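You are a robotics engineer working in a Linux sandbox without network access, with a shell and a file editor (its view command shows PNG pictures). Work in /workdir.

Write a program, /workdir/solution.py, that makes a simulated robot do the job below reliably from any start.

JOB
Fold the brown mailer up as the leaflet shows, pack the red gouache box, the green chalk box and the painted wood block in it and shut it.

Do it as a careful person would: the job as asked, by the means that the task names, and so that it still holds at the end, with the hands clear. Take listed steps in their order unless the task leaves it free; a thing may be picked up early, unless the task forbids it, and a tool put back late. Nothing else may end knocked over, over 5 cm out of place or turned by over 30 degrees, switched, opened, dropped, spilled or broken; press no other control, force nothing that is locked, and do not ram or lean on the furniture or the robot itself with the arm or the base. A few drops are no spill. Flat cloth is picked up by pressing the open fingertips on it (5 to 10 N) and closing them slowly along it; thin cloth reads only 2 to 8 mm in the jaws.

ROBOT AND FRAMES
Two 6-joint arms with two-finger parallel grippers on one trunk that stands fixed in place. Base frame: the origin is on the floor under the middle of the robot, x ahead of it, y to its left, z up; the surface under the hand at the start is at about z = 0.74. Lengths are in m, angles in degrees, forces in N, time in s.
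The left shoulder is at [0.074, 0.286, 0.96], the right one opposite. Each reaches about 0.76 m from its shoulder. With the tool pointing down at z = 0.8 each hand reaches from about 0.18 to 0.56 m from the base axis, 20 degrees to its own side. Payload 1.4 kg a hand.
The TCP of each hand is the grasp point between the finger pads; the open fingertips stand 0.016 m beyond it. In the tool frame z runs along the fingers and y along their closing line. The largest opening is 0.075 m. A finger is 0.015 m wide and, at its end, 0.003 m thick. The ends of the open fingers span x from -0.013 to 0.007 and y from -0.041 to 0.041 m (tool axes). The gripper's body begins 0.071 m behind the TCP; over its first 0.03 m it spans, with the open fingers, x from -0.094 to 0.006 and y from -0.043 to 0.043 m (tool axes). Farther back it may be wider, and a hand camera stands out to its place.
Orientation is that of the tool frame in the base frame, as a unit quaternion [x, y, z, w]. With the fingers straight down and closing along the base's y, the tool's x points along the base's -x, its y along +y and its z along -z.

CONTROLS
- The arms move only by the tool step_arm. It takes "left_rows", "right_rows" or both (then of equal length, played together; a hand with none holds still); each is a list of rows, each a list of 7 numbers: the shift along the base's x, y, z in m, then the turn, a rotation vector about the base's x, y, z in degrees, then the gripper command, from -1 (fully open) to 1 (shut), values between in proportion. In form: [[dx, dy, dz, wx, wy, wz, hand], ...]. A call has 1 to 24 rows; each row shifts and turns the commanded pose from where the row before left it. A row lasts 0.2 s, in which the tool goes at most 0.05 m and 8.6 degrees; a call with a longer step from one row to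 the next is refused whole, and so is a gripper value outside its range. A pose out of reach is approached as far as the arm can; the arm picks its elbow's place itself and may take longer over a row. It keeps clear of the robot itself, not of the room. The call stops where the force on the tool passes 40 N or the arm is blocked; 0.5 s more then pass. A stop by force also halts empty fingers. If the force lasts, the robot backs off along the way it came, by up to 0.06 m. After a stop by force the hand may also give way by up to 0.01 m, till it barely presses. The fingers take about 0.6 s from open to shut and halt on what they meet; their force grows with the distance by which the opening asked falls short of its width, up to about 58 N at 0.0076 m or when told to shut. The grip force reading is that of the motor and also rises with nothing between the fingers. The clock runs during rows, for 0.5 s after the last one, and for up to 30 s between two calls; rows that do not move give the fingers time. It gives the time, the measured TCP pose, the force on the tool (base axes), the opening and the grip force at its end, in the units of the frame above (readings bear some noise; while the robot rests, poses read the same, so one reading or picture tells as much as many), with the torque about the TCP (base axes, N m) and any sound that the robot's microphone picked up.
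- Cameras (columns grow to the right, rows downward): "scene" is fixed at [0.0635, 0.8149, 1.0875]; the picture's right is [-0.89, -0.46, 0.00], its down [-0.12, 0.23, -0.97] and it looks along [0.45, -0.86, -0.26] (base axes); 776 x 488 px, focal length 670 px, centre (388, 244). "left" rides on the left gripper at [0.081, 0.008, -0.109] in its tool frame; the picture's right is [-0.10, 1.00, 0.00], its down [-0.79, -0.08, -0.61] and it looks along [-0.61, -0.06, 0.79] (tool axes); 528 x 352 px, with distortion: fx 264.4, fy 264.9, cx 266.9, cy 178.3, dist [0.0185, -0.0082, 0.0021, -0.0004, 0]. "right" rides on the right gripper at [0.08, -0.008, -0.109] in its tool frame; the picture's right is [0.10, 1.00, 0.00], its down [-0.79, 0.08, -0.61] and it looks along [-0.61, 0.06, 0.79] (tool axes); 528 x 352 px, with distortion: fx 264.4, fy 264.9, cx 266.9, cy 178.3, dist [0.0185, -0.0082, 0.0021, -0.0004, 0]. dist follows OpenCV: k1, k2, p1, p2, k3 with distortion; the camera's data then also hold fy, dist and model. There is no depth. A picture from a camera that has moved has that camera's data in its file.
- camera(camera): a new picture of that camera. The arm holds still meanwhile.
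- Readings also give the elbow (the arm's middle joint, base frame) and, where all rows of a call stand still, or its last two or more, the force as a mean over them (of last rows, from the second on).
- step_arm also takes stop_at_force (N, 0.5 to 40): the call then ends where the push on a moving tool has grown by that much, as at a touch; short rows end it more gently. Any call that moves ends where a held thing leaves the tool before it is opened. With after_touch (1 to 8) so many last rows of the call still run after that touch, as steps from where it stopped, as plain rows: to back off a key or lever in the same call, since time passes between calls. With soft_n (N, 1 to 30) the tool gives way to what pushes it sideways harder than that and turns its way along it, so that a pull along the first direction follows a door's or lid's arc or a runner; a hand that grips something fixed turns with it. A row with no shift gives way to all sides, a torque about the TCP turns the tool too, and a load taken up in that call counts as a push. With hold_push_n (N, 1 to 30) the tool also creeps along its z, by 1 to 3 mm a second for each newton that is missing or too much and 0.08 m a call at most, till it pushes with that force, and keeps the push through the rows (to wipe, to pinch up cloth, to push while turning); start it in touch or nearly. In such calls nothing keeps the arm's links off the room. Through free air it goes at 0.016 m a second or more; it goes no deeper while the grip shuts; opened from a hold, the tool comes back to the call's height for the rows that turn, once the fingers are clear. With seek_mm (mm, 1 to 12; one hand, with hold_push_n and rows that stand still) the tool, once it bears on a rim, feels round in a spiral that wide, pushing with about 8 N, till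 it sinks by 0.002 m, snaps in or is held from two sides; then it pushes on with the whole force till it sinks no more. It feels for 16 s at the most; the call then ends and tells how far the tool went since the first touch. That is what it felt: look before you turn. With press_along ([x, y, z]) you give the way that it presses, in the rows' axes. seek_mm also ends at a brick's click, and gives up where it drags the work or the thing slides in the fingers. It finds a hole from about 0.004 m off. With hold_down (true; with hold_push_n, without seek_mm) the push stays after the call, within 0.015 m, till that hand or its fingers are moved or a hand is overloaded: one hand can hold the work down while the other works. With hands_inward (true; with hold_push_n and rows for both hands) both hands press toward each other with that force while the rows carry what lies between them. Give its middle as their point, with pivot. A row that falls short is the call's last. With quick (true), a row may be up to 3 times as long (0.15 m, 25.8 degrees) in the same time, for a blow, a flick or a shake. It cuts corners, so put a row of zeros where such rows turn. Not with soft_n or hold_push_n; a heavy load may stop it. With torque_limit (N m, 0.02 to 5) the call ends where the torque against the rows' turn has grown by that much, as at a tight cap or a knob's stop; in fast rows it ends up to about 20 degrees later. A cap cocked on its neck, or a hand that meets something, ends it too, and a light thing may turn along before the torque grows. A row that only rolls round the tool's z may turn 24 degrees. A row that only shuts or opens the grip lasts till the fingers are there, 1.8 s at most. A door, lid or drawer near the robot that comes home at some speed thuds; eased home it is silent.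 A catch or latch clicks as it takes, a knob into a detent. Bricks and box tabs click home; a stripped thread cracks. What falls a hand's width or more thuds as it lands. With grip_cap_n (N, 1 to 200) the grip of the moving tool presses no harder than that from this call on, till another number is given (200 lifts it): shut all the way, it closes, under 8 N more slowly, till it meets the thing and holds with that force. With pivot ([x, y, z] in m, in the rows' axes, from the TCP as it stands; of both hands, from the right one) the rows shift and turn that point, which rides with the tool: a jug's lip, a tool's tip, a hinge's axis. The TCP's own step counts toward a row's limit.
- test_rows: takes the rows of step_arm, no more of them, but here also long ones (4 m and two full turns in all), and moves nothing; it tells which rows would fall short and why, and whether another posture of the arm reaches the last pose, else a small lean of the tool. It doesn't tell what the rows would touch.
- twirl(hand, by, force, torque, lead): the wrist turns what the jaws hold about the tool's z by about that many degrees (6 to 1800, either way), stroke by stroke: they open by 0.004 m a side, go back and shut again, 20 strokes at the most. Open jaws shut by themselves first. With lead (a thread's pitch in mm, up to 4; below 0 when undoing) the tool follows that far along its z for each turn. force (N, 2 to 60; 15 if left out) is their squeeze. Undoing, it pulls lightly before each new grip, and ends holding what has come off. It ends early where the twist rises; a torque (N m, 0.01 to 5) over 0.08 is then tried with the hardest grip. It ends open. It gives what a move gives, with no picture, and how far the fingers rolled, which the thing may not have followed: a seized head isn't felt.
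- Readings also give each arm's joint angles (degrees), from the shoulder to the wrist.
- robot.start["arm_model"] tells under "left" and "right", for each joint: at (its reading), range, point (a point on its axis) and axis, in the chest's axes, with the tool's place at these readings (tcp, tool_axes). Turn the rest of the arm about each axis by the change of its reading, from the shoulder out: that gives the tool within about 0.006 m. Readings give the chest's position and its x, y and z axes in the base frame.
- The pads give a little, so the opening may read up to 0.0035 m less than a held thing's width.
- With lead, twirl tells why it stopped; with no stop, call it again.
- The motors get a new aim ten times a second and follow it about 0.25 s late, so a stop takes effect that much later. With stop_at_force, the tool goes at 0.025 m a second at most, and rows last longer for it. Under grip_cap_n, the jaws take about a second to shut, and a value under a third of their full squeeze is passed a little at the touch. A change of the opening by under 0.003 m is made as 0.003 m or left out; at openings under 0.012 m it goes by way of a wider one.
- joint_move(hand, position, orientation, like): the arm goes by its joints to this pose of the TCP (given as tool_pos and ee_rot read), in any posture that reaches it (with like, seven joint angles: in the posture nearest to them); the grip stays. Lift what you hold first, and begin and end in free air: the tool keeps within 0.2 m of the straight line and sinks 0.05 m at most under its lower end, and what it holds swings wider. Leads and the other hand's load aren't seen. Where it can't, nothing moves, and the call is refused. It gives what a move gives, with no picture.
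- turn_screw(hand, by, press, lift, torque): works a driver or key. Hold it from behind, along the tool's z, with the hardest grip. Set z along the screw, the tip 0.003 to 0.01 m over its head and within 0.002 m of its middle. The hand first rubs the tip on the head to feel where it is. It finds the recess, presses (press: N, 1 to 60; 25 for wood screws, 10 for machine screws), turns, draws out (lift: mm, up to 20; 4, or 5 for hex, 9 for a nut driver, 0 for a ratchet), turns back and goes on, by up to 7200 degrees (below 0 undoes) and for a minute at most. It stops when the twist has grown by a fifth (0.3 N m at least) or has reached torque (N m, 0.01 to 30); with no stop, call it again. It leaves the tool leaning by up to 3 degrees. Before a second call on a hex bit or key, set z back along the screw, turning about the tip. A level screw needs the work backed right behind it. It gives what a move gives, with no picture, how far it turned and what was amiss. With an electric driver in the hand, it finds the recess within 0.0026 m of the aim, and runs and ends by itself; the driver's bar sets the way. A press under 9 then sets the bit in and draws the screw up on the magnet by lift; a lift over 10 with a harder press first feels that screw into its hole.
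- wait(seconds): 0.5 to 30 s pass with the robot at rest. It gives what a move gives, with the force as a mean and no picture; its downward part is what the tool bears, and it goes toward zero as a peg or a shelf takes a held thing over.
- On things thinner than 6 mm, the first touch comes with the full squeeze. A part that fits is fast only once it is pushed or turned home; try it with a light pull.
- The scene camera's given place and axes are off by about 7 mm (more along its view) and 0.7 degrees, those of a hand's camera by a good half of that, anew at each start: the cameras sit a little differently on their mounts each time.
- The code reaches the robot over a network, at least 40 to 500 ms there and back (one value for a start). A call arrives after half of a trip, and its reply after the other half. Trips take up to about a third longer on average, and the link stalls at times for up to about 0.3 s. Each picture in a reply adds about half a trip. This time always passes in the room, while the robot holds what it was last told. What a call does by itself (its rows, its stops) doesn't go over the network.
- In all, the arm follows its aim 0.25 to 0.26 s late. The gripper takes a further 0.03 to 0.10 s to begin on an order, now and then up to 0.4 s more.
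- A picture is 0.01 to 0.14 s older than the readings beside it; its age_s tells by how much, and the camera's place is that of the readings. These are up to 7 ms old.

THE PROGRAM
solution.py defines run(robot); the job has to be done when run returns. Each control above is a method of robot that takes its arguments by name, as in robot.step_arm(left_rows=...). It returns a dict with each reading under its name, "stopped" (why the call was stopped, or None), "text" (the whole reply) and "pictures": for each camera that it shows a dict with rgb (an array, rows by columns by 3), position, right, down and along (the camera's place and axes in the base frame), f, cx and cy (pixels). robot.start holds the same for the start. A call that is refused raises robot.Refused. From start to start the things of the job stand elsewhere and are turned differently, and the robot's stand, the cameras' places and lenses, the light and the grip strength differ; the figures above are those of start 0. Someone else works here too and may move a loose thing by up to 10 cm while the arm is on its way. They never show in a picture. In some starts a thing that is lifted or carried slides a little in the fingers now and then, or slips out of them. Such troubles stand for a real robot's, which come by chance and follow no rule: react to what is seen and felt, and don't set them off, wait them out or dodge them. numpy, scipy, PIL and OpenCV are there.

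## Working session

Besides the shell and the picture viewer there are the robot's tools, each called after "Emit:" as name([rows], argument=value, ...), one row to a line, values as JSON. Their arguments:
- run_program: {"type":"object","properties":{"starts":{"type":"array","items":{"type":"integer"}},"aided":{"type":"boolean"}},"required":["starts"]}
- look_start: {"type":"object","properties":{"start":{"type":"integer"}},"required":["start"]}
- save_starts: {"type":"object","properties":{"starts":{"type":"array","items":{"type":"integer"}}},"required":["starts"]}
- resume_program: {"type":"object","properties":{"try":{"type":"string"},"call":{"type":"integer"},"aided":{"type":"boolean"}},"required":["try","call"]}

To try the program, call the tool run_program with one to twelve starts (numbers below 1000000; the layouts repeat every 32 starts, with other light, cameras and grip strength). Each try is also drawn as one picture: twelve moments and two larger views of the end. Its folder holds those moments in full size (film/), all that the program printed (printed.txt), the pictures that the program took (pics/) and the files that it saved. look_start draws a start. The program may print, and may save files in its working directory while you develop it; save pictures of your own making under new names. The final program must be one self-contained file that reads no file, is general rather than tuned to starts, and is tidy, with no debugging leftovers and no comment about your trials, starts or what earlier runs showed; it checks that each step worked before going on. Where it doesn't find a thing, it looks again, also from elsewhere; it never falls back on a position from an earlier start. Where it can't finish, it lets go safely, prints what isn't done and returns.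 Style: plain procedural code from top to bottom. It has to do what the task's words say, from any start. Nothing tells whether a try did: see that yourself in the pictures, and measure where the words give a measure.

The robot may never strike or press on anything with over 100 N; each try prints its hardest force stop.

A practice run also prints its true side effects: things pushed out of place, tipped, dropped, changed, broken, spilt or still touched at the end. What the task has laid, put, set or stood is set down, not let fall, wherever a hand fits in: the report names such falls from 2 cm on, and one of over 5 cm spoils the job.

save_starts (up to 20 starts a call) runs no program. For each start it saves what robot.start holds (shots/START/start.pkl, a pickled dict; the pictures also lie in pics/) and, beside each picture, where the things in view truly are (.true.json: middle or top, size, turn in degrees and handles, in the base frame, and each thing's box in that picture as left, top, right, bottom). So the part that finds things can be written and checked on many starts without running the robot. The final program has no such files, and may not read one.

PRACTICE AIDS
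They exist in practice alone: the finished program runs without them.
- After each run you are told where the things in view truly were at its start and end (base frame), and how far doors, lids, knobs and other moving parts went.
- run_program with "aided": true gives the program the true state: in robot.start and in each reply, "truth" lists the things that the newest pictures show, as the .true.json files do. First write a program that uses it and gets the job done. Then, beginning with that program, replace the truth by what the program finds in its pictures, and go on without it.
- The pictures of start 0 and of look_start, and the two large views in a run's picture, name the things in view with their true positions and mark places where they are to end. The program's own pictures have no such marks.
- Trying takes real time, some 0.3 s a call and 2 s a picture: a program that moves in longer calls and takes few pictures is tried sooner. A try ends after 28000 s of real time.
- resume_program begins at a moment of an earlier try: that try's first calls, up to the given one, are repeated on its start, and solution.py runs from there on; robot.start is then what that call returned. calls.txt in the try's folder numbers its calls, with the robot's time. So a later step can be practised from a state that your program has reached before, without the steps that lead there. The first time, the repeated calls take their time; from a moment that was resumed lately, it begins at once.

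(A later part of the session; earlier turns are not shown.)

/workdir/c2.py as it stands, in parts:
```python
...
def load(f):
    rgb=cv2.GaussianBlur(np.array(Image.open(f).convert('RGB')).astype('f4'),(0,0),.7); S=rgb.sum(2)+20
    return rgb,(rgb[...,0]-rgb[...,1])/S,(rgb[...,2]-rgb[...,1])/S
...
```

View /workdir/v/in_083.png

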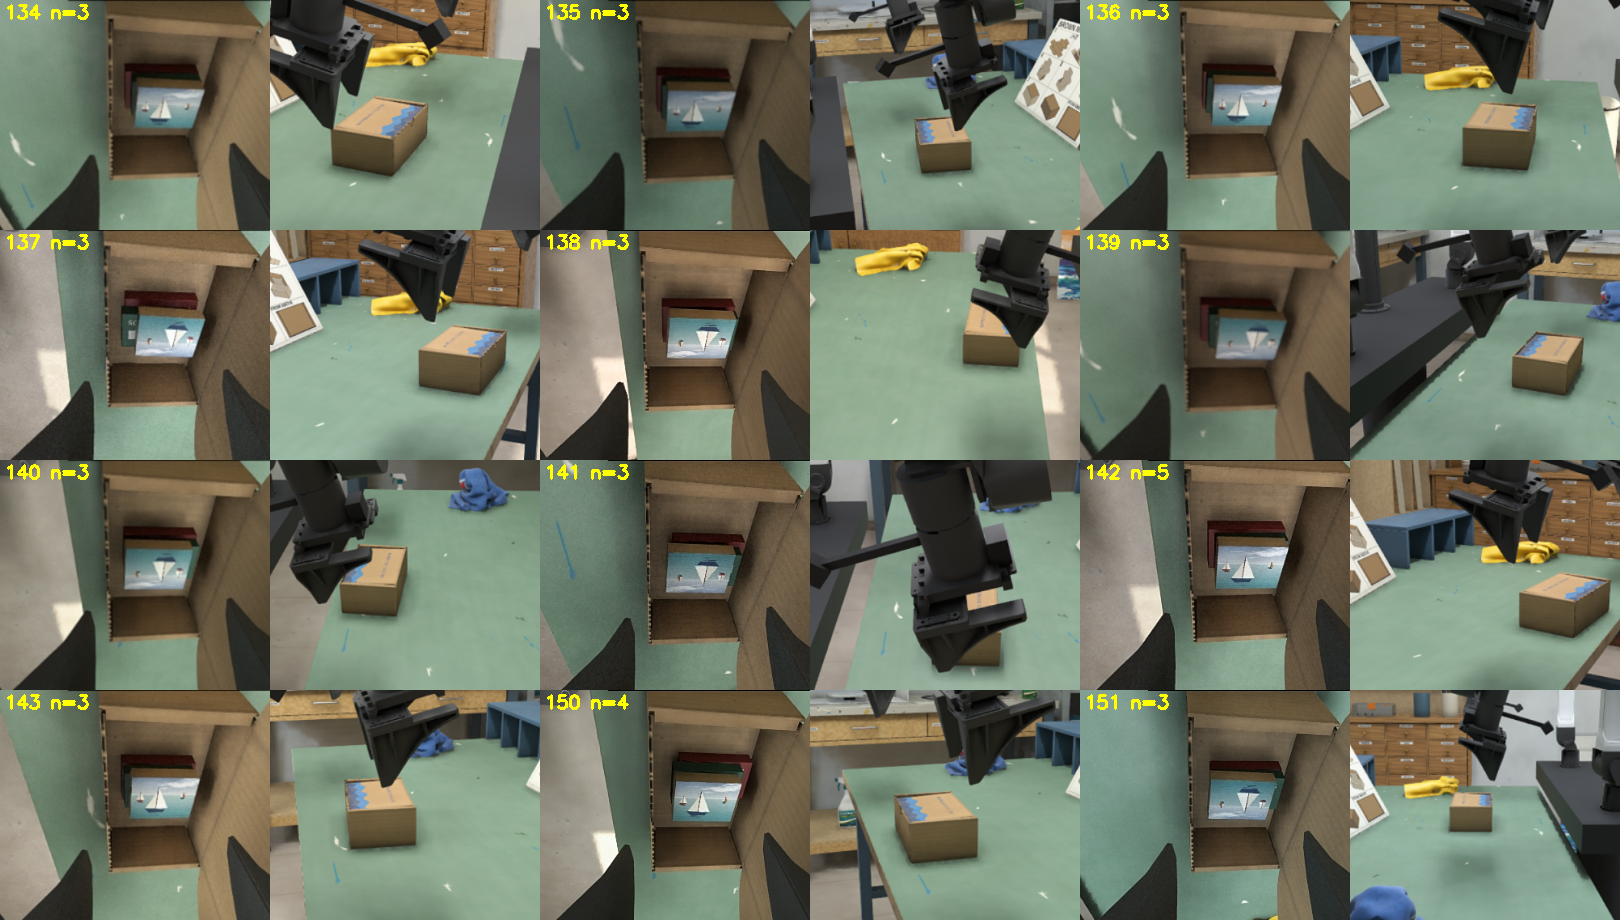

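View /workdir/runs/083_start151/film.png

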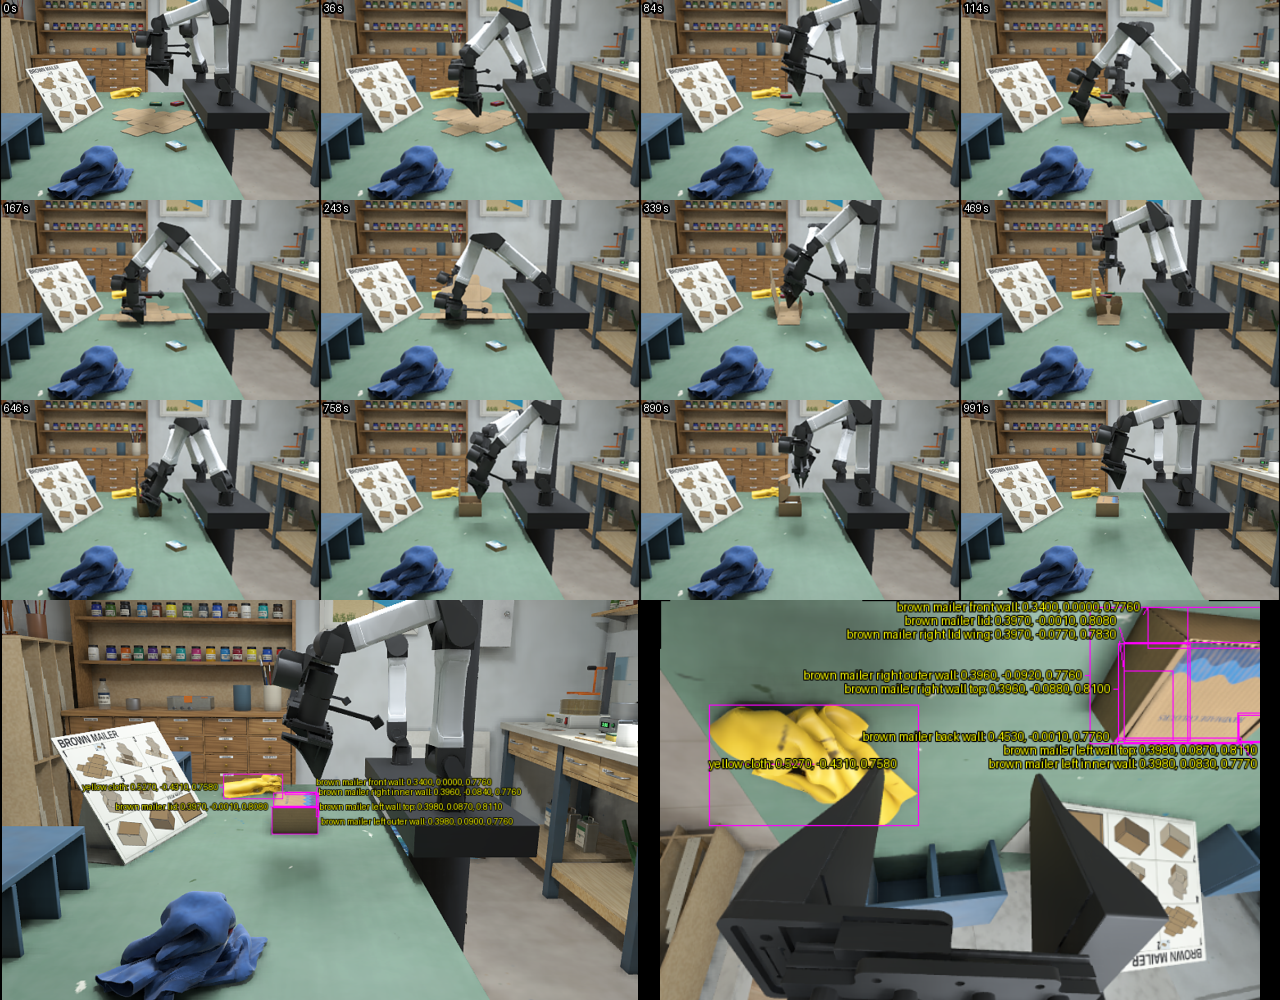

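```bash
cd /workdir && cat inbox.py; for s in 138 142; do ls runs/083_start$s/pics | grep png | tail -45 | tr '\n' ' '; echo; done
```

```text
import sys,glob,json,re,numpy as np,cv2
tiles=[]
for d in sorted(glob.glob('runs/%s_start*'%sys.argv[1])):
    P=sorted((int(re.search(r'(\d+)_',f.split('/')[-1])[1]),f) for f in glob.glob(d+'/pics/*.png'))
    ns={n for n,_ in P}; single=[]
    for n,f in P:
        j=json.load(open(f[:-3]+'json'))
        if n-1 not in ns and n+1 not in ns and .14<abs(j['position'][1])<.2 and j['position'][2]>.97 and j['position'][0]>.3: single.append(f)
    if not single: continue
    a=cv2.imread(single[-1])[0:230,110:380]; b=cv2.resize(cv2.imread(sorted(glob.glob(d+'/film/*.png'))[-1]),(776,488))[100:400,200:552]
    t=np.hstack([a,cv2.resize(b,(270,230))]); cv2.putText(t,'%s n=%d'%(d.split('start')[1],len(single)),(4,18),0,.6,(0,255,255),2); tiles.append(t)
while len(tiles)%3: tiles.append(0*tiles[0])
cv2.imwrite('v/in_%s.png'%sys.argv[1],np.vstack([np.hstack(tiles[i:i+3]) for i in range(0,len(tiles),3)]))
485_right.png 493_left.png 494_right.png 500_left.png 501_right.png 505_right.png 509_left.png 514_left.png 515_right.png 517_left.png 520_left.png 521_right.png 525_left.png 530_right.png 534_left.png 535_right.png 537_left.png 541_left.png 542_right.png 544_left.png 545_right.png 554_left.png 555_right.png 557_left.png 558_right.png 571_left.png 572_right.png 574_left.png 575_right.png 581_left.png 582_right.png 584_left.png 585_right.png 598_left.png 599_right.png 601_left.png 602_right.png 604_left.png 605_right.png 607_left.png 608_right.png 619_left.png 620_right.png 623_left.png 624_right.png 
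394_right.png 398_right.png 402_left.png 406_left.png 407_right.png 409_left.png 413_left.png 414_right.png 418_right.png 426_right.png 430_left.png 435_left.png 436_right.png 440_left.png 443_left.png 444_right.png 448_left.png 453_right.png 458_left.png 459_right.png 461_left.png 464_left.png 465_right.png 467_left.png 468_right.png 478_left.png 479_right.png 481_left.png 482_right.png 494_left.png 495_right.png 497_left.png 498_right.png 511_left.png 512_right.png 514_left.png 515_right.png 517_left.png 518_right.png 520_left.png 521_right.png 532_left.png 533_right.png 535_left.png 536_right.png 
```

```bash
cd /workdir && cat > inbox_all.py <<'E'
import sys,glob,json,re,numpy as np,cv2
rows=[]
for d in sys.argv[1:]:
    P=sorted((int(re.search(r'(\d+)_',f.split('/')[-1])[1]),f) for f in glob.glob('runs/'+d+'/pics/*.png'))
    ns={n for n,_ in P}; tiles=[]
    for n,f in P:
        j=json.load(open(f[:-3]+'json'))
        if n-1 not in ns and n+1 not in ns and .14<abs(j['position'][1])<.2 and j['position'][2]>.97 and j['position'][0]>.3:
            t=cv2.imread(f)[0:260,100:420].copy(); cv2.putText(t,'%s %d'%(d.split('start')[1],n),(4,18),0,.6,(0,255,255),2); tiles.append(t)
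    tiles=tiles[-5:]
    while len(tiles)<5: tiles.append(0*tiles[0])
    rows.append(np.hstack(tiles))
cv2.imwrite('v/in_each.png',np.vstack(rows))
E
python3 inbox_all.py 083_start138 083_start142 082_start124
```

```text
(no output)
```

View /workdir/v/in_each.png

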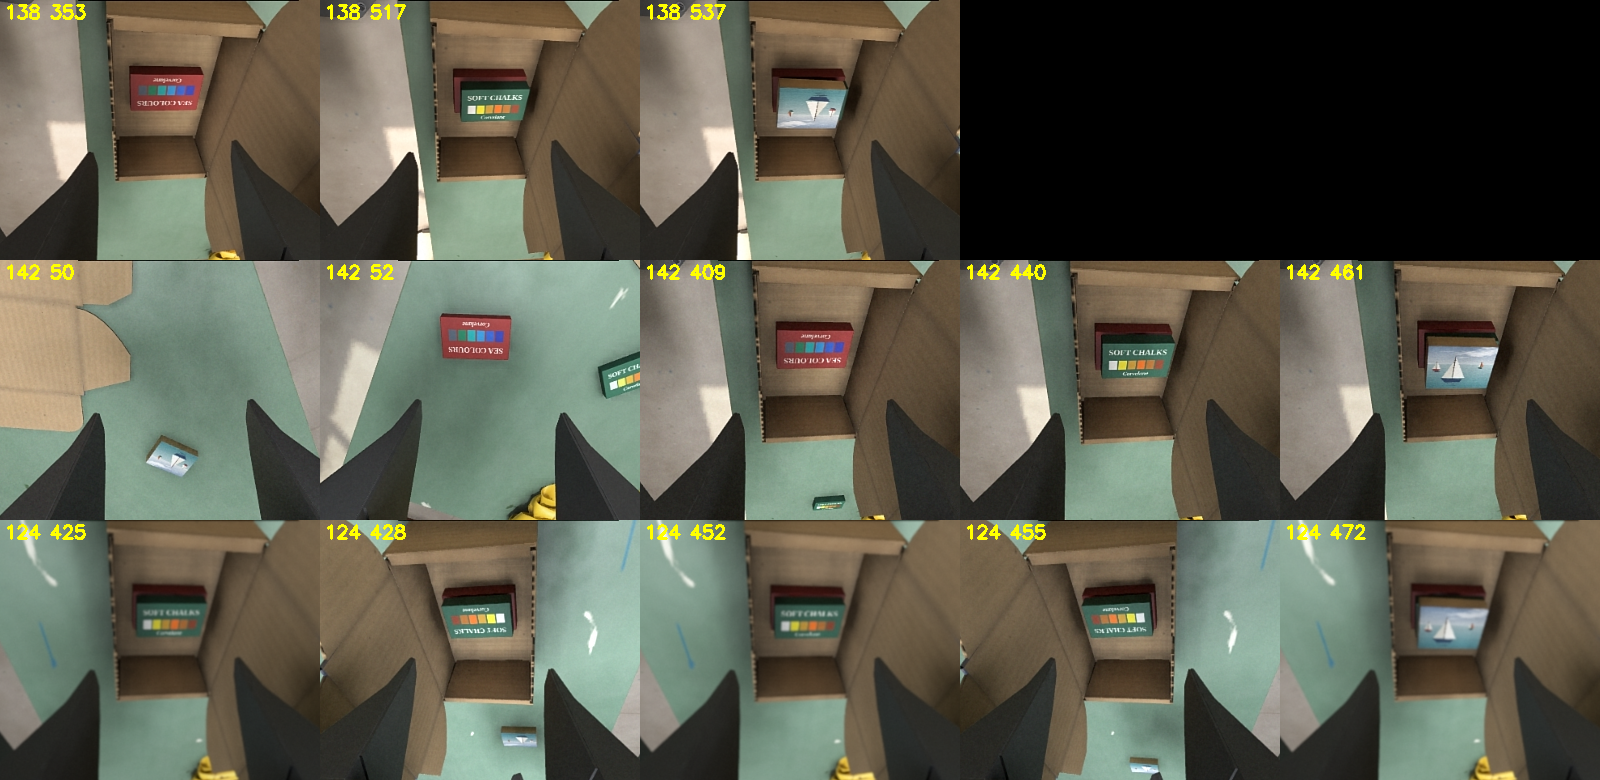

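```bash
cd /workdir && grep -n "^def " solution.py | sed -n 60,200p | tr '\n' ';' | cut -c1-6000; echo; ls runs/083_start138/pics | grep png | sort -n | awk -F_ '$1>=350 && $1<=520' | tr '\n' ' '
```

```text
518:def calibrate(views, pose):;548:def fit_mailer(pictures, pose, folds, loose={}, reaches=(16, 9, 5, 3), doubt=(15, 15, 5)):;567:def card_coloured(picture):;571:def bare_table(picture):;575:def before_table(picture):;587:def card_or_table(picture):;591:def search_mailer(pictures, pose, folds, loose):;607:def nearest_panels(camera, frames, rays):;619:def search_crease(pictures, pose, folds, name):;636:def table_seen(pictures):;644:def looks_like(item, picture, in_box):;655:def search_item(item, picture, near, radius, floor=0):;674:def fit_item(item, picture, pose, floor=0):;703:def place(hand, ahead, out, up):;709:def tool_axes(hand, lean, pitch=0, spin=0):;714:def key(hand, ahead, out, up, lean, pitch=0, spin=0, gap=0, finger=0, push=(0, 0, 0), contact=(0, 0, 0), tilt=0, **pace):;721:def rise(hand, up=150):;726:def let_go(hand, gap=40, back=70):;731:def aside(hand):;735:def resting(hand):;739:def withdraw():;752:def pinching(hand, layers):;756:def look_with_both(x, y, out, up, lean, pitch, spin, gap=OPEN):;761:def survey():;789:def find_items(items, views=1):;807:def grip_axes(heading, pitch):;811:def over_item(pose, heading, pitch, up, gap, back=0, **pace):;815:def above_item(pose, heading, pitch):;819:def room_at(hand, *points):;831:def room_at_item(hand, pose, heading, pitch):;835:def other_items(item):;839:def room_beside(item, points):;845:def open_table(hand, pose):;849:def way_to_item(hand, pose, heading, pitch):;853:def toward_far_end(pose, off):;857:def grip_for(hand, item):;872:def distance_from(mask):;876:def distance_to(pose):;880:def free_spot(hand, item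, pitch):;893:def push_item(hand, item):;912:def holding(hand, item):;916:def slipped(hand, item):;922:def pick_up(item):;955:def put_aside(item, hand, pitch):;967:def blank_route():;978:def mark_work_area():;989:def clear_work_area(margin=55):;997:def standing_back():;1002:def need_sight(found):;1007:def look_at_blank(guess):;1017:def on_blank(pose, points):;1021:def drag_blank(poses):;1050:def turn_blank():;1060:def look_at_box(loose, views, farther={}):;1081:def at_front_wall(hand, up, gap, **pace):;1085:def grip_front_wall(hand):;1091:def release_front_wall(hand):;1095:def way_to_place():;1100:def check_box(loose, views=((-15, 150, 175, 3, 0, -85, OPEN), (-70, 150, 170, 10, 15, -50)), hand=None):;1116:def hold(hand, ahead, out, lean, pitch=0, spin=0, force=15, over=110):;1121:def trailing(hand):;1126:def lift_edge(hand, ahead, hinge, length, pitch=0, top=68):;1148:def settle(hand):;1154:def look_at_walls():;1158:def start_front_wall():;1169:def on_wall(hand, angle, lean, reach=52, **more):;1174:def overfold_wall(hand, first, leans):;1182:def pull_lid_up(hand):;1200:def fold_back_wall():;1216:def over_lid(hand):;1221:def fold_front_wall():;1234:def turn_box():;1254:def on_ear(end, angle, wall, up, reach=38):;1260:def sweep_back_ear(hand):;1274:def erect_back_wall(hand):;1282:def pinch_front_ear(hand):;1298:def sweep_ears(hand):;1315:def fold_ears(hand):;1322:def bearing(hand, ahead, top, gap, pitch=47, force=0, drag=0, out=87.4, share=1, lean=0, **more):;1328:def hold_astride(hand, force):;1333:def draw_ears_down(hand):;1342:def astride(hand, outer, inner, ahead=0, pitch=32, **more):;1348:def scoop_side(hand):;1354:def gather_side(hand):;1360:def press_crest(hand):;1375:def leave_side(hand):;1379:def fold_side(hand):;1414:def look_into_box(hand, item, floor):;1426:def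 packing(hand, ahead, out, up, **more):;1430:def watching(hand):;1434:def leave_item(hand, item):;1438:def make_way_for_tuck(hand, item, floor, ahead, out, turn):;1453:def box_in_place(hand):;1458:def pack(item, floor):;1480:def on_lid(lid, tuck, reach, off):;1486:def look_at_lid(*loose):;1490:def fold_tuck(hand):;1513:def at_wing(hand, angle, gap, reach, **more):;1518:def fold_wing(hand):;1537:def around_tuck(hand, lid, tuck, reach, above=0, squeeze=0, press=0, stiffen=0, **pace):;1547:def on_top_of_lid(hand, lid, tilt=8, gap=OPEN, force=0, **pace):;1552:def lid_in_grip(hand, lid):;1559:def lead_tuck_in(hand, first):;1577:def shut_lid(hand):;1596:def jobs():;1609:def persist(step, *arguments):;1625:def run(robot):;

350_left.png 351_right.png 353_left.png 357_left.png 358_right.png 362_right.png 365_left.png 366_right.png 370_right.png 373_left.png 374_right.png 378_right.png 382_left.png 383_right.png 387_right.png 390_left.png 391_right.png 395_right.png 398_left.png 399_right.png 403_right.png 406_left.png 407_right.png 412_right.png 415_left.png 416_right.png 420_right.png 423_left.png 424_right.png 432_left.png 433_right.png 438_right.png 441_left.png 442_right.png 446_right.png 449_left.png 450_right.png 454_right.png 457_left.png 458_right.png 462_right.png 468_right.png 471_left.png 472_right.png 476_right.png 480_right.png 485_right.png 493_left.png 494_right.png 500_left.png 501_right.png 505_right.png 509_left.png 514_left.png 515_right.png 517_left.png 520_left.png 
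```

```bash
cd /workdir && sed -n 640,966p solution.py; sed -n 1410,1480p solution.py; sed -n 1594,1634p solution.py
```

```text
        seen |= sample(np.float32(bare_table(picture)), project(camera_of(picture), map_points())) > 0.9
    return seen


def looks_like(item, picture, in_box):
    warmth, blueness, light = picture['warmth'], picture['blueness'], picture['rgb'].mean(2)
    if item == 'red gouache box':
        return (warmth > 2) & (blueness > -0.5) & (light > 15)
    if item == 'green chalk box':
        return (warmth < (-0.3 if in_box else -0.6)) & (blueness < 0.6) & (blueness > -0.8) & (light > 14)
    table = np.float32(bare_table(picture))
    table_light = cv2.GaussianBlur(light * table, (0, 0), 15) / (cv2.GaussianBlur(table, (0, 0), 15) + 0.01)
    return (blueness > 0.3) & (blueness < 1.6) & (warmth < 0.9) & (light > np.maximum(0.7 * table_light, 60))


def search_item(item, picture, near, radius, floor=0):
    """Best match of an item's top around a place, if it lies this high above the table: score (1 is usual) and pose."""
    length, width, height, coloured = ITEMS[item]
    grid = lambda half: np.moveaxis(np.indices((2 * half + 1,) * 2) - half, 0, -1) * MAP_CELL
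    cells = grid(int(radius / MAP_CELL) + 25) + near[:2]
    pixels = project(camera_of(picture), np.insert(cells, 2, TABLE + floor + height, axis=2))
    alike = np.nan_to_num(sample(np.float32(looks_like(item, picture, floor > 0)), pixels))
    foreign = alike + np.nan_to_num(sample(np.float32(~bare_table(picture)), pixels), nan=1) * (0 if floor else 0.5)
    best = -1, None
    for yaw in range(0, 180, 6):
        outside = (abs(grid(25) @ rot_z(yaw)[:2, :2]) - [length / 2, width / 2]).max(2)
        inside, rim = np.float32((outside < 0) * (1 + (outside > -9))), np.float32((outside > 3) & (outside < 27))
        scores = cv2.matchTemplate(alike, inside / inside.sum(), cv2.TM_CCORR) - cv2.matchTemplate(foreign, rim / rim.sum(), cv2.TM_CCORR)
        _, score, _, (j, i) = cv2.minMaxLoc(scores / coloured)
        if score > best[0]:
            best = score, np.r_[cells[i + 25, j + 25], yaw]
    return best


def fit_item(item, picture, pose, floor=0):
    """Refines an item's pose on its outline. Also gives the share of the outline that agrees."""
    length, width, height, _ = ITEMS[item]
    corners = np.array([(1, 1, 0), (-1, 1, 0), (-1, -1, 0), (1, -1, 0), (1, 1, 0)]) * [length / 2, width / 2, 0]
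    points, directions = along_edges(corners, 4)
    outward = np.cross(directions, [0, 0, 1])
    camera, colour = camera_of(picture), np.log(picture['rgb'] + 30)
    lying = lambda pose, points: points @ rot_z(pose[2]).T + [*pose[:2], TABLE + floor]
    points[:, 2] = height * (((camera[0] - lying(pose, points)) * (outward @ rot_z(pose[2]).T)).sum(1) < 0)
    for reach in (9, 5, 3):
        pixels, normals = across(camera, lying(pose, points), directions @ rot_z(pose[2]).T, outward @ rot_z(pose[2]).T)
        values = np.stack([profiles(colour[..., i], pixels, normals, reach) for i in range(3)], -1)
        values = values - values[:, -1:]
        values = -np.minimum(np.linalg.norm(values - 0.7 * values.mean(2, keepdims=True), axis=2), 0.4)
        shift, rise = steepest(values, values[:, 12:] > -0.08, reach)
        found = rise > 0.04
        target = (pixels + shift[:, None] * normals)[found], normals[found]
        fit = least_squares(lambda x: np.r_[(x - pose) / 15, misses(camera, lying(x, points[found]), *target)], pose, loss='cauchy', f_scale=reach / 4)
        pose = fit.x
    return pose, (abs(fit.fun[3:]) < 2).sum() / len(points)


BOX_PLACE = np.array([386.0, 0, -90])
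PACKING_PITCH = 33
EAR_FOLDED = 68
TUCK_STOP = 113       # the tuck's angle at which it meets the folded wings
TUCK_WAY = 45       # items keep within this of the box's middle, or the tuck may land on them


def place(hand, ahead, out, up):
    """Point given from the middle of the base panel: away from the robot, towards the hand's side, above the table."""
    x, y, yaw = state['box']
    return np.array([x, y, TABLE]) + rot_z(wrap(yaw, 90)) @ [ahead, hand * out, up]


def tool_axes(hand, lean, pitch=0, spin=0):
    """The body leans out to the hand's side by lean and back to the robot by pitch; spin turns the camera inwards."""
    return rot_x(-hand * lean) @ rot_y(-pitch) @ rot_z(hand * spin) @ DOWN


def key(hand, ahead, out, up, lean, pitch=0, spin=0, gap=0, finger=0, push=(0, 0, 0), contact=(0, 0, 0), tilt=0, **pace):
    """finger 1: the point is the tip of the outer finger, -1: of the inner one. push: ahead, out, up. tilt turns the tool as the lid turns in shutting."""
    rot = rot_z(wrap(state['box'][2], 90)) @ rot_y(-tilt) @ tool_axes(hand, lean, pitch, spin)
    at = place(hand, ahead, out, up) - finger * hand * max(gap, 0) / 2 * rot[:, 1]
    return dict(at=at, rot=rot, gap=gap, push=place(hand, *push) - place(hand, 0, 0, 0), contact=contact, **pace)


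def rise(hand, up=150):
    at = state[hand]['aim']['at']
    return [dict(push=np.zeros(3), at=at + [0, 0, 6]), dict(at=[at[0], at[1], max(TABLE + up, at[2] + 6)])]


def let_go(hand, gap=40, back=70):
    aim = state[hand]['aim']
    return [dict(gap=gap, push=np.zeros(3), rows=3), dict(at=aim['at'] - back * aim['rot'][:, 2])]


def aside(hand):
    return key(hand, -35, 200, 120, 20, 25)


def resting(hand):
    return dict(at=[350, 310 * hand, TABLE + 200], rot=tool_axes(hand, 10, 15))


def withdraw():
    """Lets go of whatever is held and takes both hands up and out of the way."""
    for hand in HANDS:
        state[hand]['aim']['gap'] = read_gap(hand)
        for keys in (lambda: let_go(hand, min(read_gap(hand) + 16, OPEN)), lambda: rise(hand, 255 if hand * read_tip(hand)[0][1] < 100 else 130),
                     lambda: [resting(hand)]):
            try:
                move(hand, *keys())
            except Trouble as trouble:
                print(trouble)
    regain_command()


def pinching(hand, layers):
    return abs(read_gap(hand) - CARD * layers) < 2.2


def look_with_both(x, y, out, up, lean, pitch, spin, gap=OPEN):
    move_both({hand: [dict(at=[x, y + hand * out, TABLE + up], rot=tool_axes(hand, lean, pitch, spin), gap=gap, push=np.zeros(3))] for hand in HANDS})
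    return [take_picture(hand) for hand in HANDS]


def survey():
    """Finds the blank and calibrates both arms on its outline."""
    best = {hand: (0, None, None) for hand in HANDS}
    for view in [(340, 40, 190, 200, 0, 0, -50), (380, 40, 260, 190, 0, 0, -85), (310, 40, 150, 200, 0, 0, 0)]:
        for picture in look_with_both(*view):
            score, pose = search_blank(picture)
            if score > best[picture['hand']][0]:
                best[picture['hand']] = score, picture, pose
        if min(score for score, *_ in best.values()) > 0.5:
            break
    need(min(score for score, *_ in best.values()) > 0.35, 'the flat mailer was not found')
    views = [best[hand][1:] for hand in HANDS]
    pose = views[0][1]
    middle = pose[:2] + rot_z(pose[2])[:2, 1] * 60
    x, y = np.clip(middle[0], 370, 420), np.clip(middle[1], -30, 90)
    for ahead, *view in [(-30, 120, 130, 35, 0, 0, 40), (20, 150, 130, 10, -5, -70, 0), (-40, 110, 110, 15, 15, -25, 20),
                         (10, 110, 110, 45, -10, 20, 60), (-30, 110, 60, 40, 5, -10, 0), (30, 170, 70, 5, 20, -80, 0),
                         (20, 130, 170, 20, 10, -45, 75), (-20, 190, 60, 0, 0, -20, 30), (-10, 150, 90, 15, -5, -40, 0)]:
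        views += [(picture, None) for picture in look_with_both(x + ahead, y, *view)]
    pose, arms, agreeing = calibrate(views, pose)
    need(np.percentile(agreeing, 30) > 20, 'the pictures of the flat mailer do not agree')
    for hand, arm in arms.items():
        state[hand].update(arm)
        state[hand]['aim']['at'], state[hand]['aim']['rot'] = true_tip(hand, state[hand]['joints'])
    state.update(box=pose, folds={}, items={}, packed=set(), table=table_seen([picture for picture, _ in views]))
    return True


def find_items(items, views=1):
    """Looks over both sides of the table, from one place after the other, until these items are found."""
    best = {item: (0.5, None) for item in items}
    for count, view in enumerate([(300, 0, 340, 200, 0, 0, 0), (390, 0, 250, 200, 0, 0, 65), (420, 0, 400, 170, 0, 0, -70), (300, 0, 220, 170, 0, 10, -15)], 1):
        pictures = look_with_both(*view)
        state['table'] |= table_seen(pictures)
        for item in items:
            for picture in pictures:
                score, pose = search_item(item, picture, [430, 320 * picture['hand']], 310)
                if score > best[item][0]:
                    best[item] = score, fit_item(item, picture, pose)[0]
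        if count >= views and min(score for score, _ in best.values()) > 0.7:
            break
    for item, (_, pose) in best.items():
        need(pose is not None, 'the %s was not found' % item)
        state['items'][item] = pose


def grip_axes(heading, pitch):
    return rot_z(heading) @ rot_y(-pitch) @ DOWN


def over_item(pose, heading, pitch, up, gap, back=0, **pace):
    return dict(at=[pose[0] - back * cos(heading), pose[1] - back * sin(heading), TABLE + up], rot=grip_axes(heading, pitch), gap=gap, push=np.zeros(3), **pace)


def above_item(pose, heading, pitch):
    return over_item(pose, heading, pitch, 55, OPEN, min(20, 10 + 0.8 * pitch))


def room_at(hand, *points):
    """The least room that the arm has at these points: in its joints, beside the robot's platform and beside the standing box."""
    room, sizes = [], np.array([45, 45, 45, 25, 25, 15])
    for point in points:
        parts = point['at'] + np.array([(89, 0, -136), (-44, 0, -182), (-90, 0, -80), (-90, 55, -70), (-90, -55, -70), (0, 0, 0)]) @ point['rot'].T
        room += [inverse(hand, point['at'] - FINGER_TIP * point['rot'][:, 2], point['rot'])[1] - 8,
                 (np.hypot(np.maximum(parts[:, 0] - 150, 0), np.maximum(parts[:, 2] - 893, 0)) - sizes).min()]
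        if state['folds']:
            room.append((np.linalg.norm(np.maximum(abs(parts[:, :2] - state['box'][:2]) - [62, 145], 0), axis=1) - sizes).min() + 5)
    return min(room)


def room_at_item(hand, pose, heading, pitch):
    return room_at(hand, over_item(pose, heading, pitch, 7, 0), above_item(pose, heading, pitch))


def other_items(item):
    return {other: pose for other, pose in state['items'].items() if other != item and other not in state['packed']}


def room_beside(item, points):
    """The least distance of these points from the other items on the table."""
    return min([(abs((points - pose[:2]) @ rot_z(pose[2])[:2, :2]) - np.divide(ITEMS[other][:2], 2)).max(-1).min()
                for other, pose in other_items(item).items()], default=OPEN)


def open_table(hand, pose):
    return np.clip(pose[0], 360, 520), hand * np.clip(hand * pose[1], 330, 420)


def way_to_item(hand, pose, heading, pitch):
    return [over_item(open_table(hand, pose), heading / 2, 15, 110, OPEN), above_item(pose, heading, pitch)]


def toward_far_end(pose, off):
    return pose + off * rot_z(wrap(pose[2], 180))[:, 0]


def grip_for(hand, item):
    """Heading and pitch for taking an item by its long sides, with the pitch for packing if there is room, and how far off its middle.
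    Close to the robot only the far end can be taken, and a little askew at that. None if no grip fits."""
    end = ITEMS[item][0] / 2 - 13
    for off, skew, first, least in [(0, 0, PACKING_PITCH, 0), (end, 0, PACKING_PITCH - 6, -8), (end, 15, PACKING_PITCH - 6, -8)]:
        pose = toward_far_end(state['items'][item], off)
        if room_beside(item, pose[:2] + np.outer([1, -1], rot_z(pose[2])[:2, 1]) * (OPEN / 2 + 2)) < 7:
            continue
        headings = [heading - np.clip(heading, -skew, skew) for heading in wrap(pose[2] + np.array([0, 180]))]
        grips = [(pitch, room_at_item(hand, pose, heading, pitch), heading) for pitch in range(first, -34 if off else -30, -6) for heading in headings]
        for pitch, room, heading in sorted(grips, reverse=True):
            if room > least and in_reach(hand, *way_to_item(hand, pose, heading, pitch), over_item(pose, heading, pitch, 7, OPEN)):
                return heading, pitch, off


def distance_from(mask):
    return MAP_CELL * cv2.distanceTransform(np.uint8(mask == 0), cv2.DIST_L2, 3)


def distance_to(pose):
    return np.linalg.norm(map_points()[..., :2] - pose[:2], axis=2)


def free_spot(hand, item, pitch):
    """A place beside the work at which the item can be set down with this pitch, and taken again for packing."""
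    room = distance_from(state['work area'] | ~state['table'])
    for pose in other_items(item).values():
        room = np.minimum(room, distance_to(pose) - 45)
    points = map_points()[::3, ::3].reshape(-1, 3)
    merit = 6 * np.minimum(room[::3, ::3].ravel(), 65) - np.linalg.norm(points[:, :2] - [400, 370 * hand], axis=1)
    for spot in points[np.argsort(-merit)[:1500]] * [1, 1, 0]:
        if min(room_at_item(hand, spot, 0, tilt) for tilt in (pitch, PACKING_PITCH)) > 4 and in_reach(hand, *way_to_item(hand, spot, 0, PACKING_PITCH)):
            return spot
    return np.array([400, 370 * hand, 0])


def push_item(hand, item):
    """Where no grip fits, the flat of the shut fingers pushes the item towards a free place."""
    pose = state['items'][item]
    x, y, _ = free_spot(hand, item, PACKING_PITCH) - pose
    waiting = over_item(open_table(hand, pose), 0, 15, 110, 0)
    stances = [(0, 0), (15, 0), (30, 0), (0, 25), (15, 20), (-20, 0), (40, 0), (0, 38)]       # the body leans over the item, and away from the robot
    for least, turn, (lean, away), spin in itertools.product((0, -20), sorted(range(-120, 121, 12), key=abs), stances, (90, -90)):
        axes = rot_z(np.degrees(np.arctan2(y, x)) + turn)
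        way, half = axes[:2, 0], abs(axes[:2, 0] @ rot_z(pose[2])[:2, :2]) @ ITEMS[item][:2] / 2
        rot = rot_y(away) @ axes @ rot_y(lean) @ rot_z(spin) @ DOWN
        at = lambda along, up, **pace: dict(at=np.r_[pose[:2] + (along - half) * way, TABLE + up], rot=rot, **pace)
        keys = [at(0, 70), at(-20, 28, rows=4), at(-20, 8, step=4), at(55, 8, step=8), at(55, 70)]
        safe = room_beside(item, keys[2]['at'][:2]) > 20 and pose[0] + 55 * way[0] > min(pose[0], state['edge'] + 60)
        if safe and room_at(hand, *keys) > least and in_reach(hand, waiting, *keys):
            move(hand, *rise(hand, 55), waiting, *keys, waiting)
            return
    raise Trouble('the %s is out of reach' % item)


def holding(hand, item):
    return abs(read_gap(hand) - ITEMS[item][1] + 1) < 5


def slipped(hand, item):
    if not holding(hand, item):
        print('The %s slipped out of the fingers' % item)
    return not holding(hand, item)


def pick_up(item):
    """Looks at the item from just above until it lies where the hand expects it, then takes it a little off the table."""
    for _ in range(8):
        pose = state['items'][item]
        hand = 1 if pose[1] > 0 else -1
        move(-hand, *rise(-hand, 130), resting(-hand))
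        grip = grip_for(hand, item)
        if not grip:
            push_item(hand, item)
            find_items([item])
            continue
        heading, pitch, off = grip
        move(hand, *rise(hand, 55), *way_to_item(hand, toward_far_end(pose, off), heading, pitch), dict(rows=2))
        picture = take_picture(hand)
        score, seen = search_item(item, picture, pose, 130)
        if score < 0.5:
            move(hand, way_to_item(hand, pose, heading, pitch)[0])
            find_items([item])
            continue
        state['items'][item] = seen = fit_item(item, picture, seen)[0]
        if np.hypot(*(seen - pose)[:2]) > 15 or abs(wrap(seen[2] - pose[2], 180)) > 8:
            continue
        heading += wrap(seen[2] - pose[2], 180)
        over = lambda up, gap, **pace: over_item(toward_far_end(seen, off), heading, pitch, up, gap, -4 * (pitch == PACKING_PITCH), **pace)
        move(hand, over(28, OPEN, rows=3), over(7, OPEN, step=4), over(7, OPEN, rows=2), over(7, 0), dict(rows=6), grip_cap_n=12)
        if holding(hand, item):
            move(hand, over(35, 0, rows=3), over_item(open_table(hand, pose), heading / 2, pitch, 35, 0, step=25))
            if not slipped(hand, item):
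                return hand, pitch
        move(hand, dict(gap=OPEN))
    raise Trouble('the %s could not be picked up' % item)


def put_aside(item, hand, pitch):
    """Sets the item down on a free place beside the work, lying so that it can be taken for packing."""
    spot = free_spot(hand, item, pitch)
    move(hand, over_item(spot, 0, pitch, 35, 0, step=25))
    carried = not slipped(hand, item)
    move(hand, over_item(spot, 0, pitch, 16, 0, rows=2), over_item(spot, 0, pitch, 5, 0, step=3), dict(rows=2), dict(gap=OPEN), over_item(spot, 0, pitch, 120, OPEN))
    state['items'][item] = spot
    if not carried:
        find_items([item])
    return carried


    if state['clicks']:
        folds.update(dict.fromkeys([outer, top, inner, 'front', 'back', ('front ear', -hand), ('back ear', -hand)], 90))


def look_into_box(hand, item, floor):
    """Where the item lies in the box, on the others or beside them: ahead, out and turn. None if it is not seen there."""
    move(hand, key(hand, -30, 60, 170, 15, 10, -80, OPEN))
    picture = take_picture(hand)
    move(hand, aside(hand))
    for level in (floor, CARD):
        score, pose = search_item(item, picture, state['box'], 55, level)
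        ahead, left = (pose - state['box'])[:2] @ rot_z(wrap(state['box'][2], 90))[:2, :2]
        if score > 0.55 and abs(ahead) < 40 and abs(left) < 65:
            return ahead, hand * left, wrap(pose[2] - state['box'][2] + 90, 180)


def packing(hand, ahead, out, up, **more):
    return key(hand, ahead, out, up, 0, PACKING_PITCH, **more)


def watching(hand):
    return key(hand, -70, 235, 190, 20, 15, -50)


def leave_item(hand, item):
    move(hand, dict(gap=ITEMS[item][1] + 24), dict(rows=2), packing(hand, -5, 0, 100, gap=OPEN), aside(hand))


def make_way_for_tuck(hand, item, floor, ahead, out, turn):
    """Takes an item that lies too near the front wall anew and moves it back. Tells whether it could stay where it was."""
    length, width, *_ = ITEMS[item]
    if ahead - (length * cos(turn) + width * abs(sin(turn))) / 2 > -TUCK_WAY or abs(out) > 20 or abs(turn) > 12:
        return True
    shift = min(5 - ahead, 15)
    over = lambda ahead, up, gap=0, **pace: packing(hand, ahead, out, up, gap=gap, **pace)
    move(-hand, watching(-hand))
    move(hand, over(-25, 105, OPEN), over(0, 92, OPEN), over(0, floor + 28, OPEN, step=15), over(0, floor + 8, OPEN, step=4), dict(rows=2))
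    move(hand, dict(gap=0), dict(rows=6), grip_cap_n=12)
    if holding(hand, item):
        move(hand, over(0, floor + 16, rows=3), over(shift, floor + 16, step=5), over(shift, floor + 6, step=3), dict(rows=2))
    leave_item(hand, item)


def box_in_place(hand):
    pose, _, agreeing = fit_mailer([take_picture(hand)], state['box'], state['folds'])
    return agreeing > 40 and np.hypot(*(pose - state['box'])[:2]) < 18


def pack(item, floor):
    """Lays the item in the middle of the box, on what lies there already. The other hand's camera watches the box meanwhile."""
    check_box([], [(-70, 150, 170, 10, 15, -50)])
    for hand in HANDS:
        lying = item in state['packed'] and look_into_box(hand, item, floor)
        if lying:
            return state['attempt'] > 7 or make_way_for_tuck(hand, item, floor, *lying)
    hand, pitch = pick_up(item)
    if pitch == PACKING_PITCH:
        way = [packing(hand, -25, 190, 35, step=25), packing(hand, -25, 165, 97), packing(hand, -25, 0, 97, step=25), packing(hand, 0, 0, 92)]
        move_both({hand: [dict(rot=way[0]['rot']), *way], -hand: [watching(-hand)]})
        if slipped(hand, item) or box_in_place(-hand):
            state['packed'].add(item)
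            if holding(hand, item):
                move(hand, packing(hand, 0, 0, floor + 22, step=15), packing(hand, 0, 0, floor + 5, step=3), dict(rows=2))
                slipped(hand, item)
            leave_item(hand, item)
            return False
        move(hand, *way[::-1])
    put_aside(item, hand, pitch)


def on_lid(lid, tuck, reach, off):


def jobs():
    floors = CARD + np.cumsum([0] + [height for _, _, height, _ in ITEMS.values()])
    return [('finding the mailer', survey), ('making room on the table', clear_work_area), ('turning the blank', turn_blank),
            ("lifting the front wall's edge", start_front_wall), ('folding the back wall', fold_back_wall), ('folding the front wall', fold_front_wall),
            ('turning the box', turn_box),
            *[('folding the %s ears' % HANDS[hand], fold_ears, hand) for hand in HANDS],
            *[('locking the %s side' % HANDS[hand], fold_side, hand) for hand in HANDS],
            *[('packing the ' + item, pack, item, floor) for item, floor in zip(ITEMS, floors)],
            ('folding the tuck', fold_tuck, 1),
            *[('folding the %s wing' % HANDS[hand], fold_wing, hand) for hand in HANDS],
            ('shutting the lid', shut_lid, -1)]


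def persist(step, *arguments):
    """A step looks first, does what is still missing and tells whether it found its work done. If it keeps failing, an item may have got in its way."""
    for attempt in range(10):
        state['attempt'] = attempt
        try:
            if attempt == 5 and 'work area' in state and not state['packed']:
                withdraw()
                clear_work_area(30)
            if step(*arguments):
                return True
        except (Trouble, state['robot'].Refused) as trouble:
            print('Trying again:', trouble)
            withdraw()
    return False


def run(robot):
    state.update(robot=robot, reply=robot.start)
    for hand in HANDS:
        start_arm(hand)
    left = jobs()
    while left and persist(*left[0][1:]):
        print('Done:', left.pop(0)[0])
    withdraw()
    if left:
        print('Not done:', ', '.join(what for what, *_ in left))
```

```bash
cd /workdir && cat > strip.py <<'E'
import sys,glob,json,re,numpy as np,cv2
d,lo,hi,cam=sys.argv[1],int(sys.argv[2]),int(sys.argv[3]),sys.argv[4]
P=sorted((int(re.search(r'(\d+)_',f.split('/')[-1])[1]),f) for f in glob.glob('runs/'+d+'/pics/*_%s.png'%cam))
tiles=[]
for n,f in P:
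    if lo<=n<=hi:
        t=cv2.resize(cv2.imread(f),(264,176)); cv2.putText(t,str(n),(4,18),0,.6,(0,255,255),2); tiles.append(t)
while len(tiles)%6: tiles.append(0*tiles[0])
cv2.imwrite('v/strip.png',np.vstack([np.hstack(tiles[i:i+6]) for i in range(0,len(tiles),6)]))
E
python3 strip.py 083_start138 355 515 right
```

```text
(no output)
```

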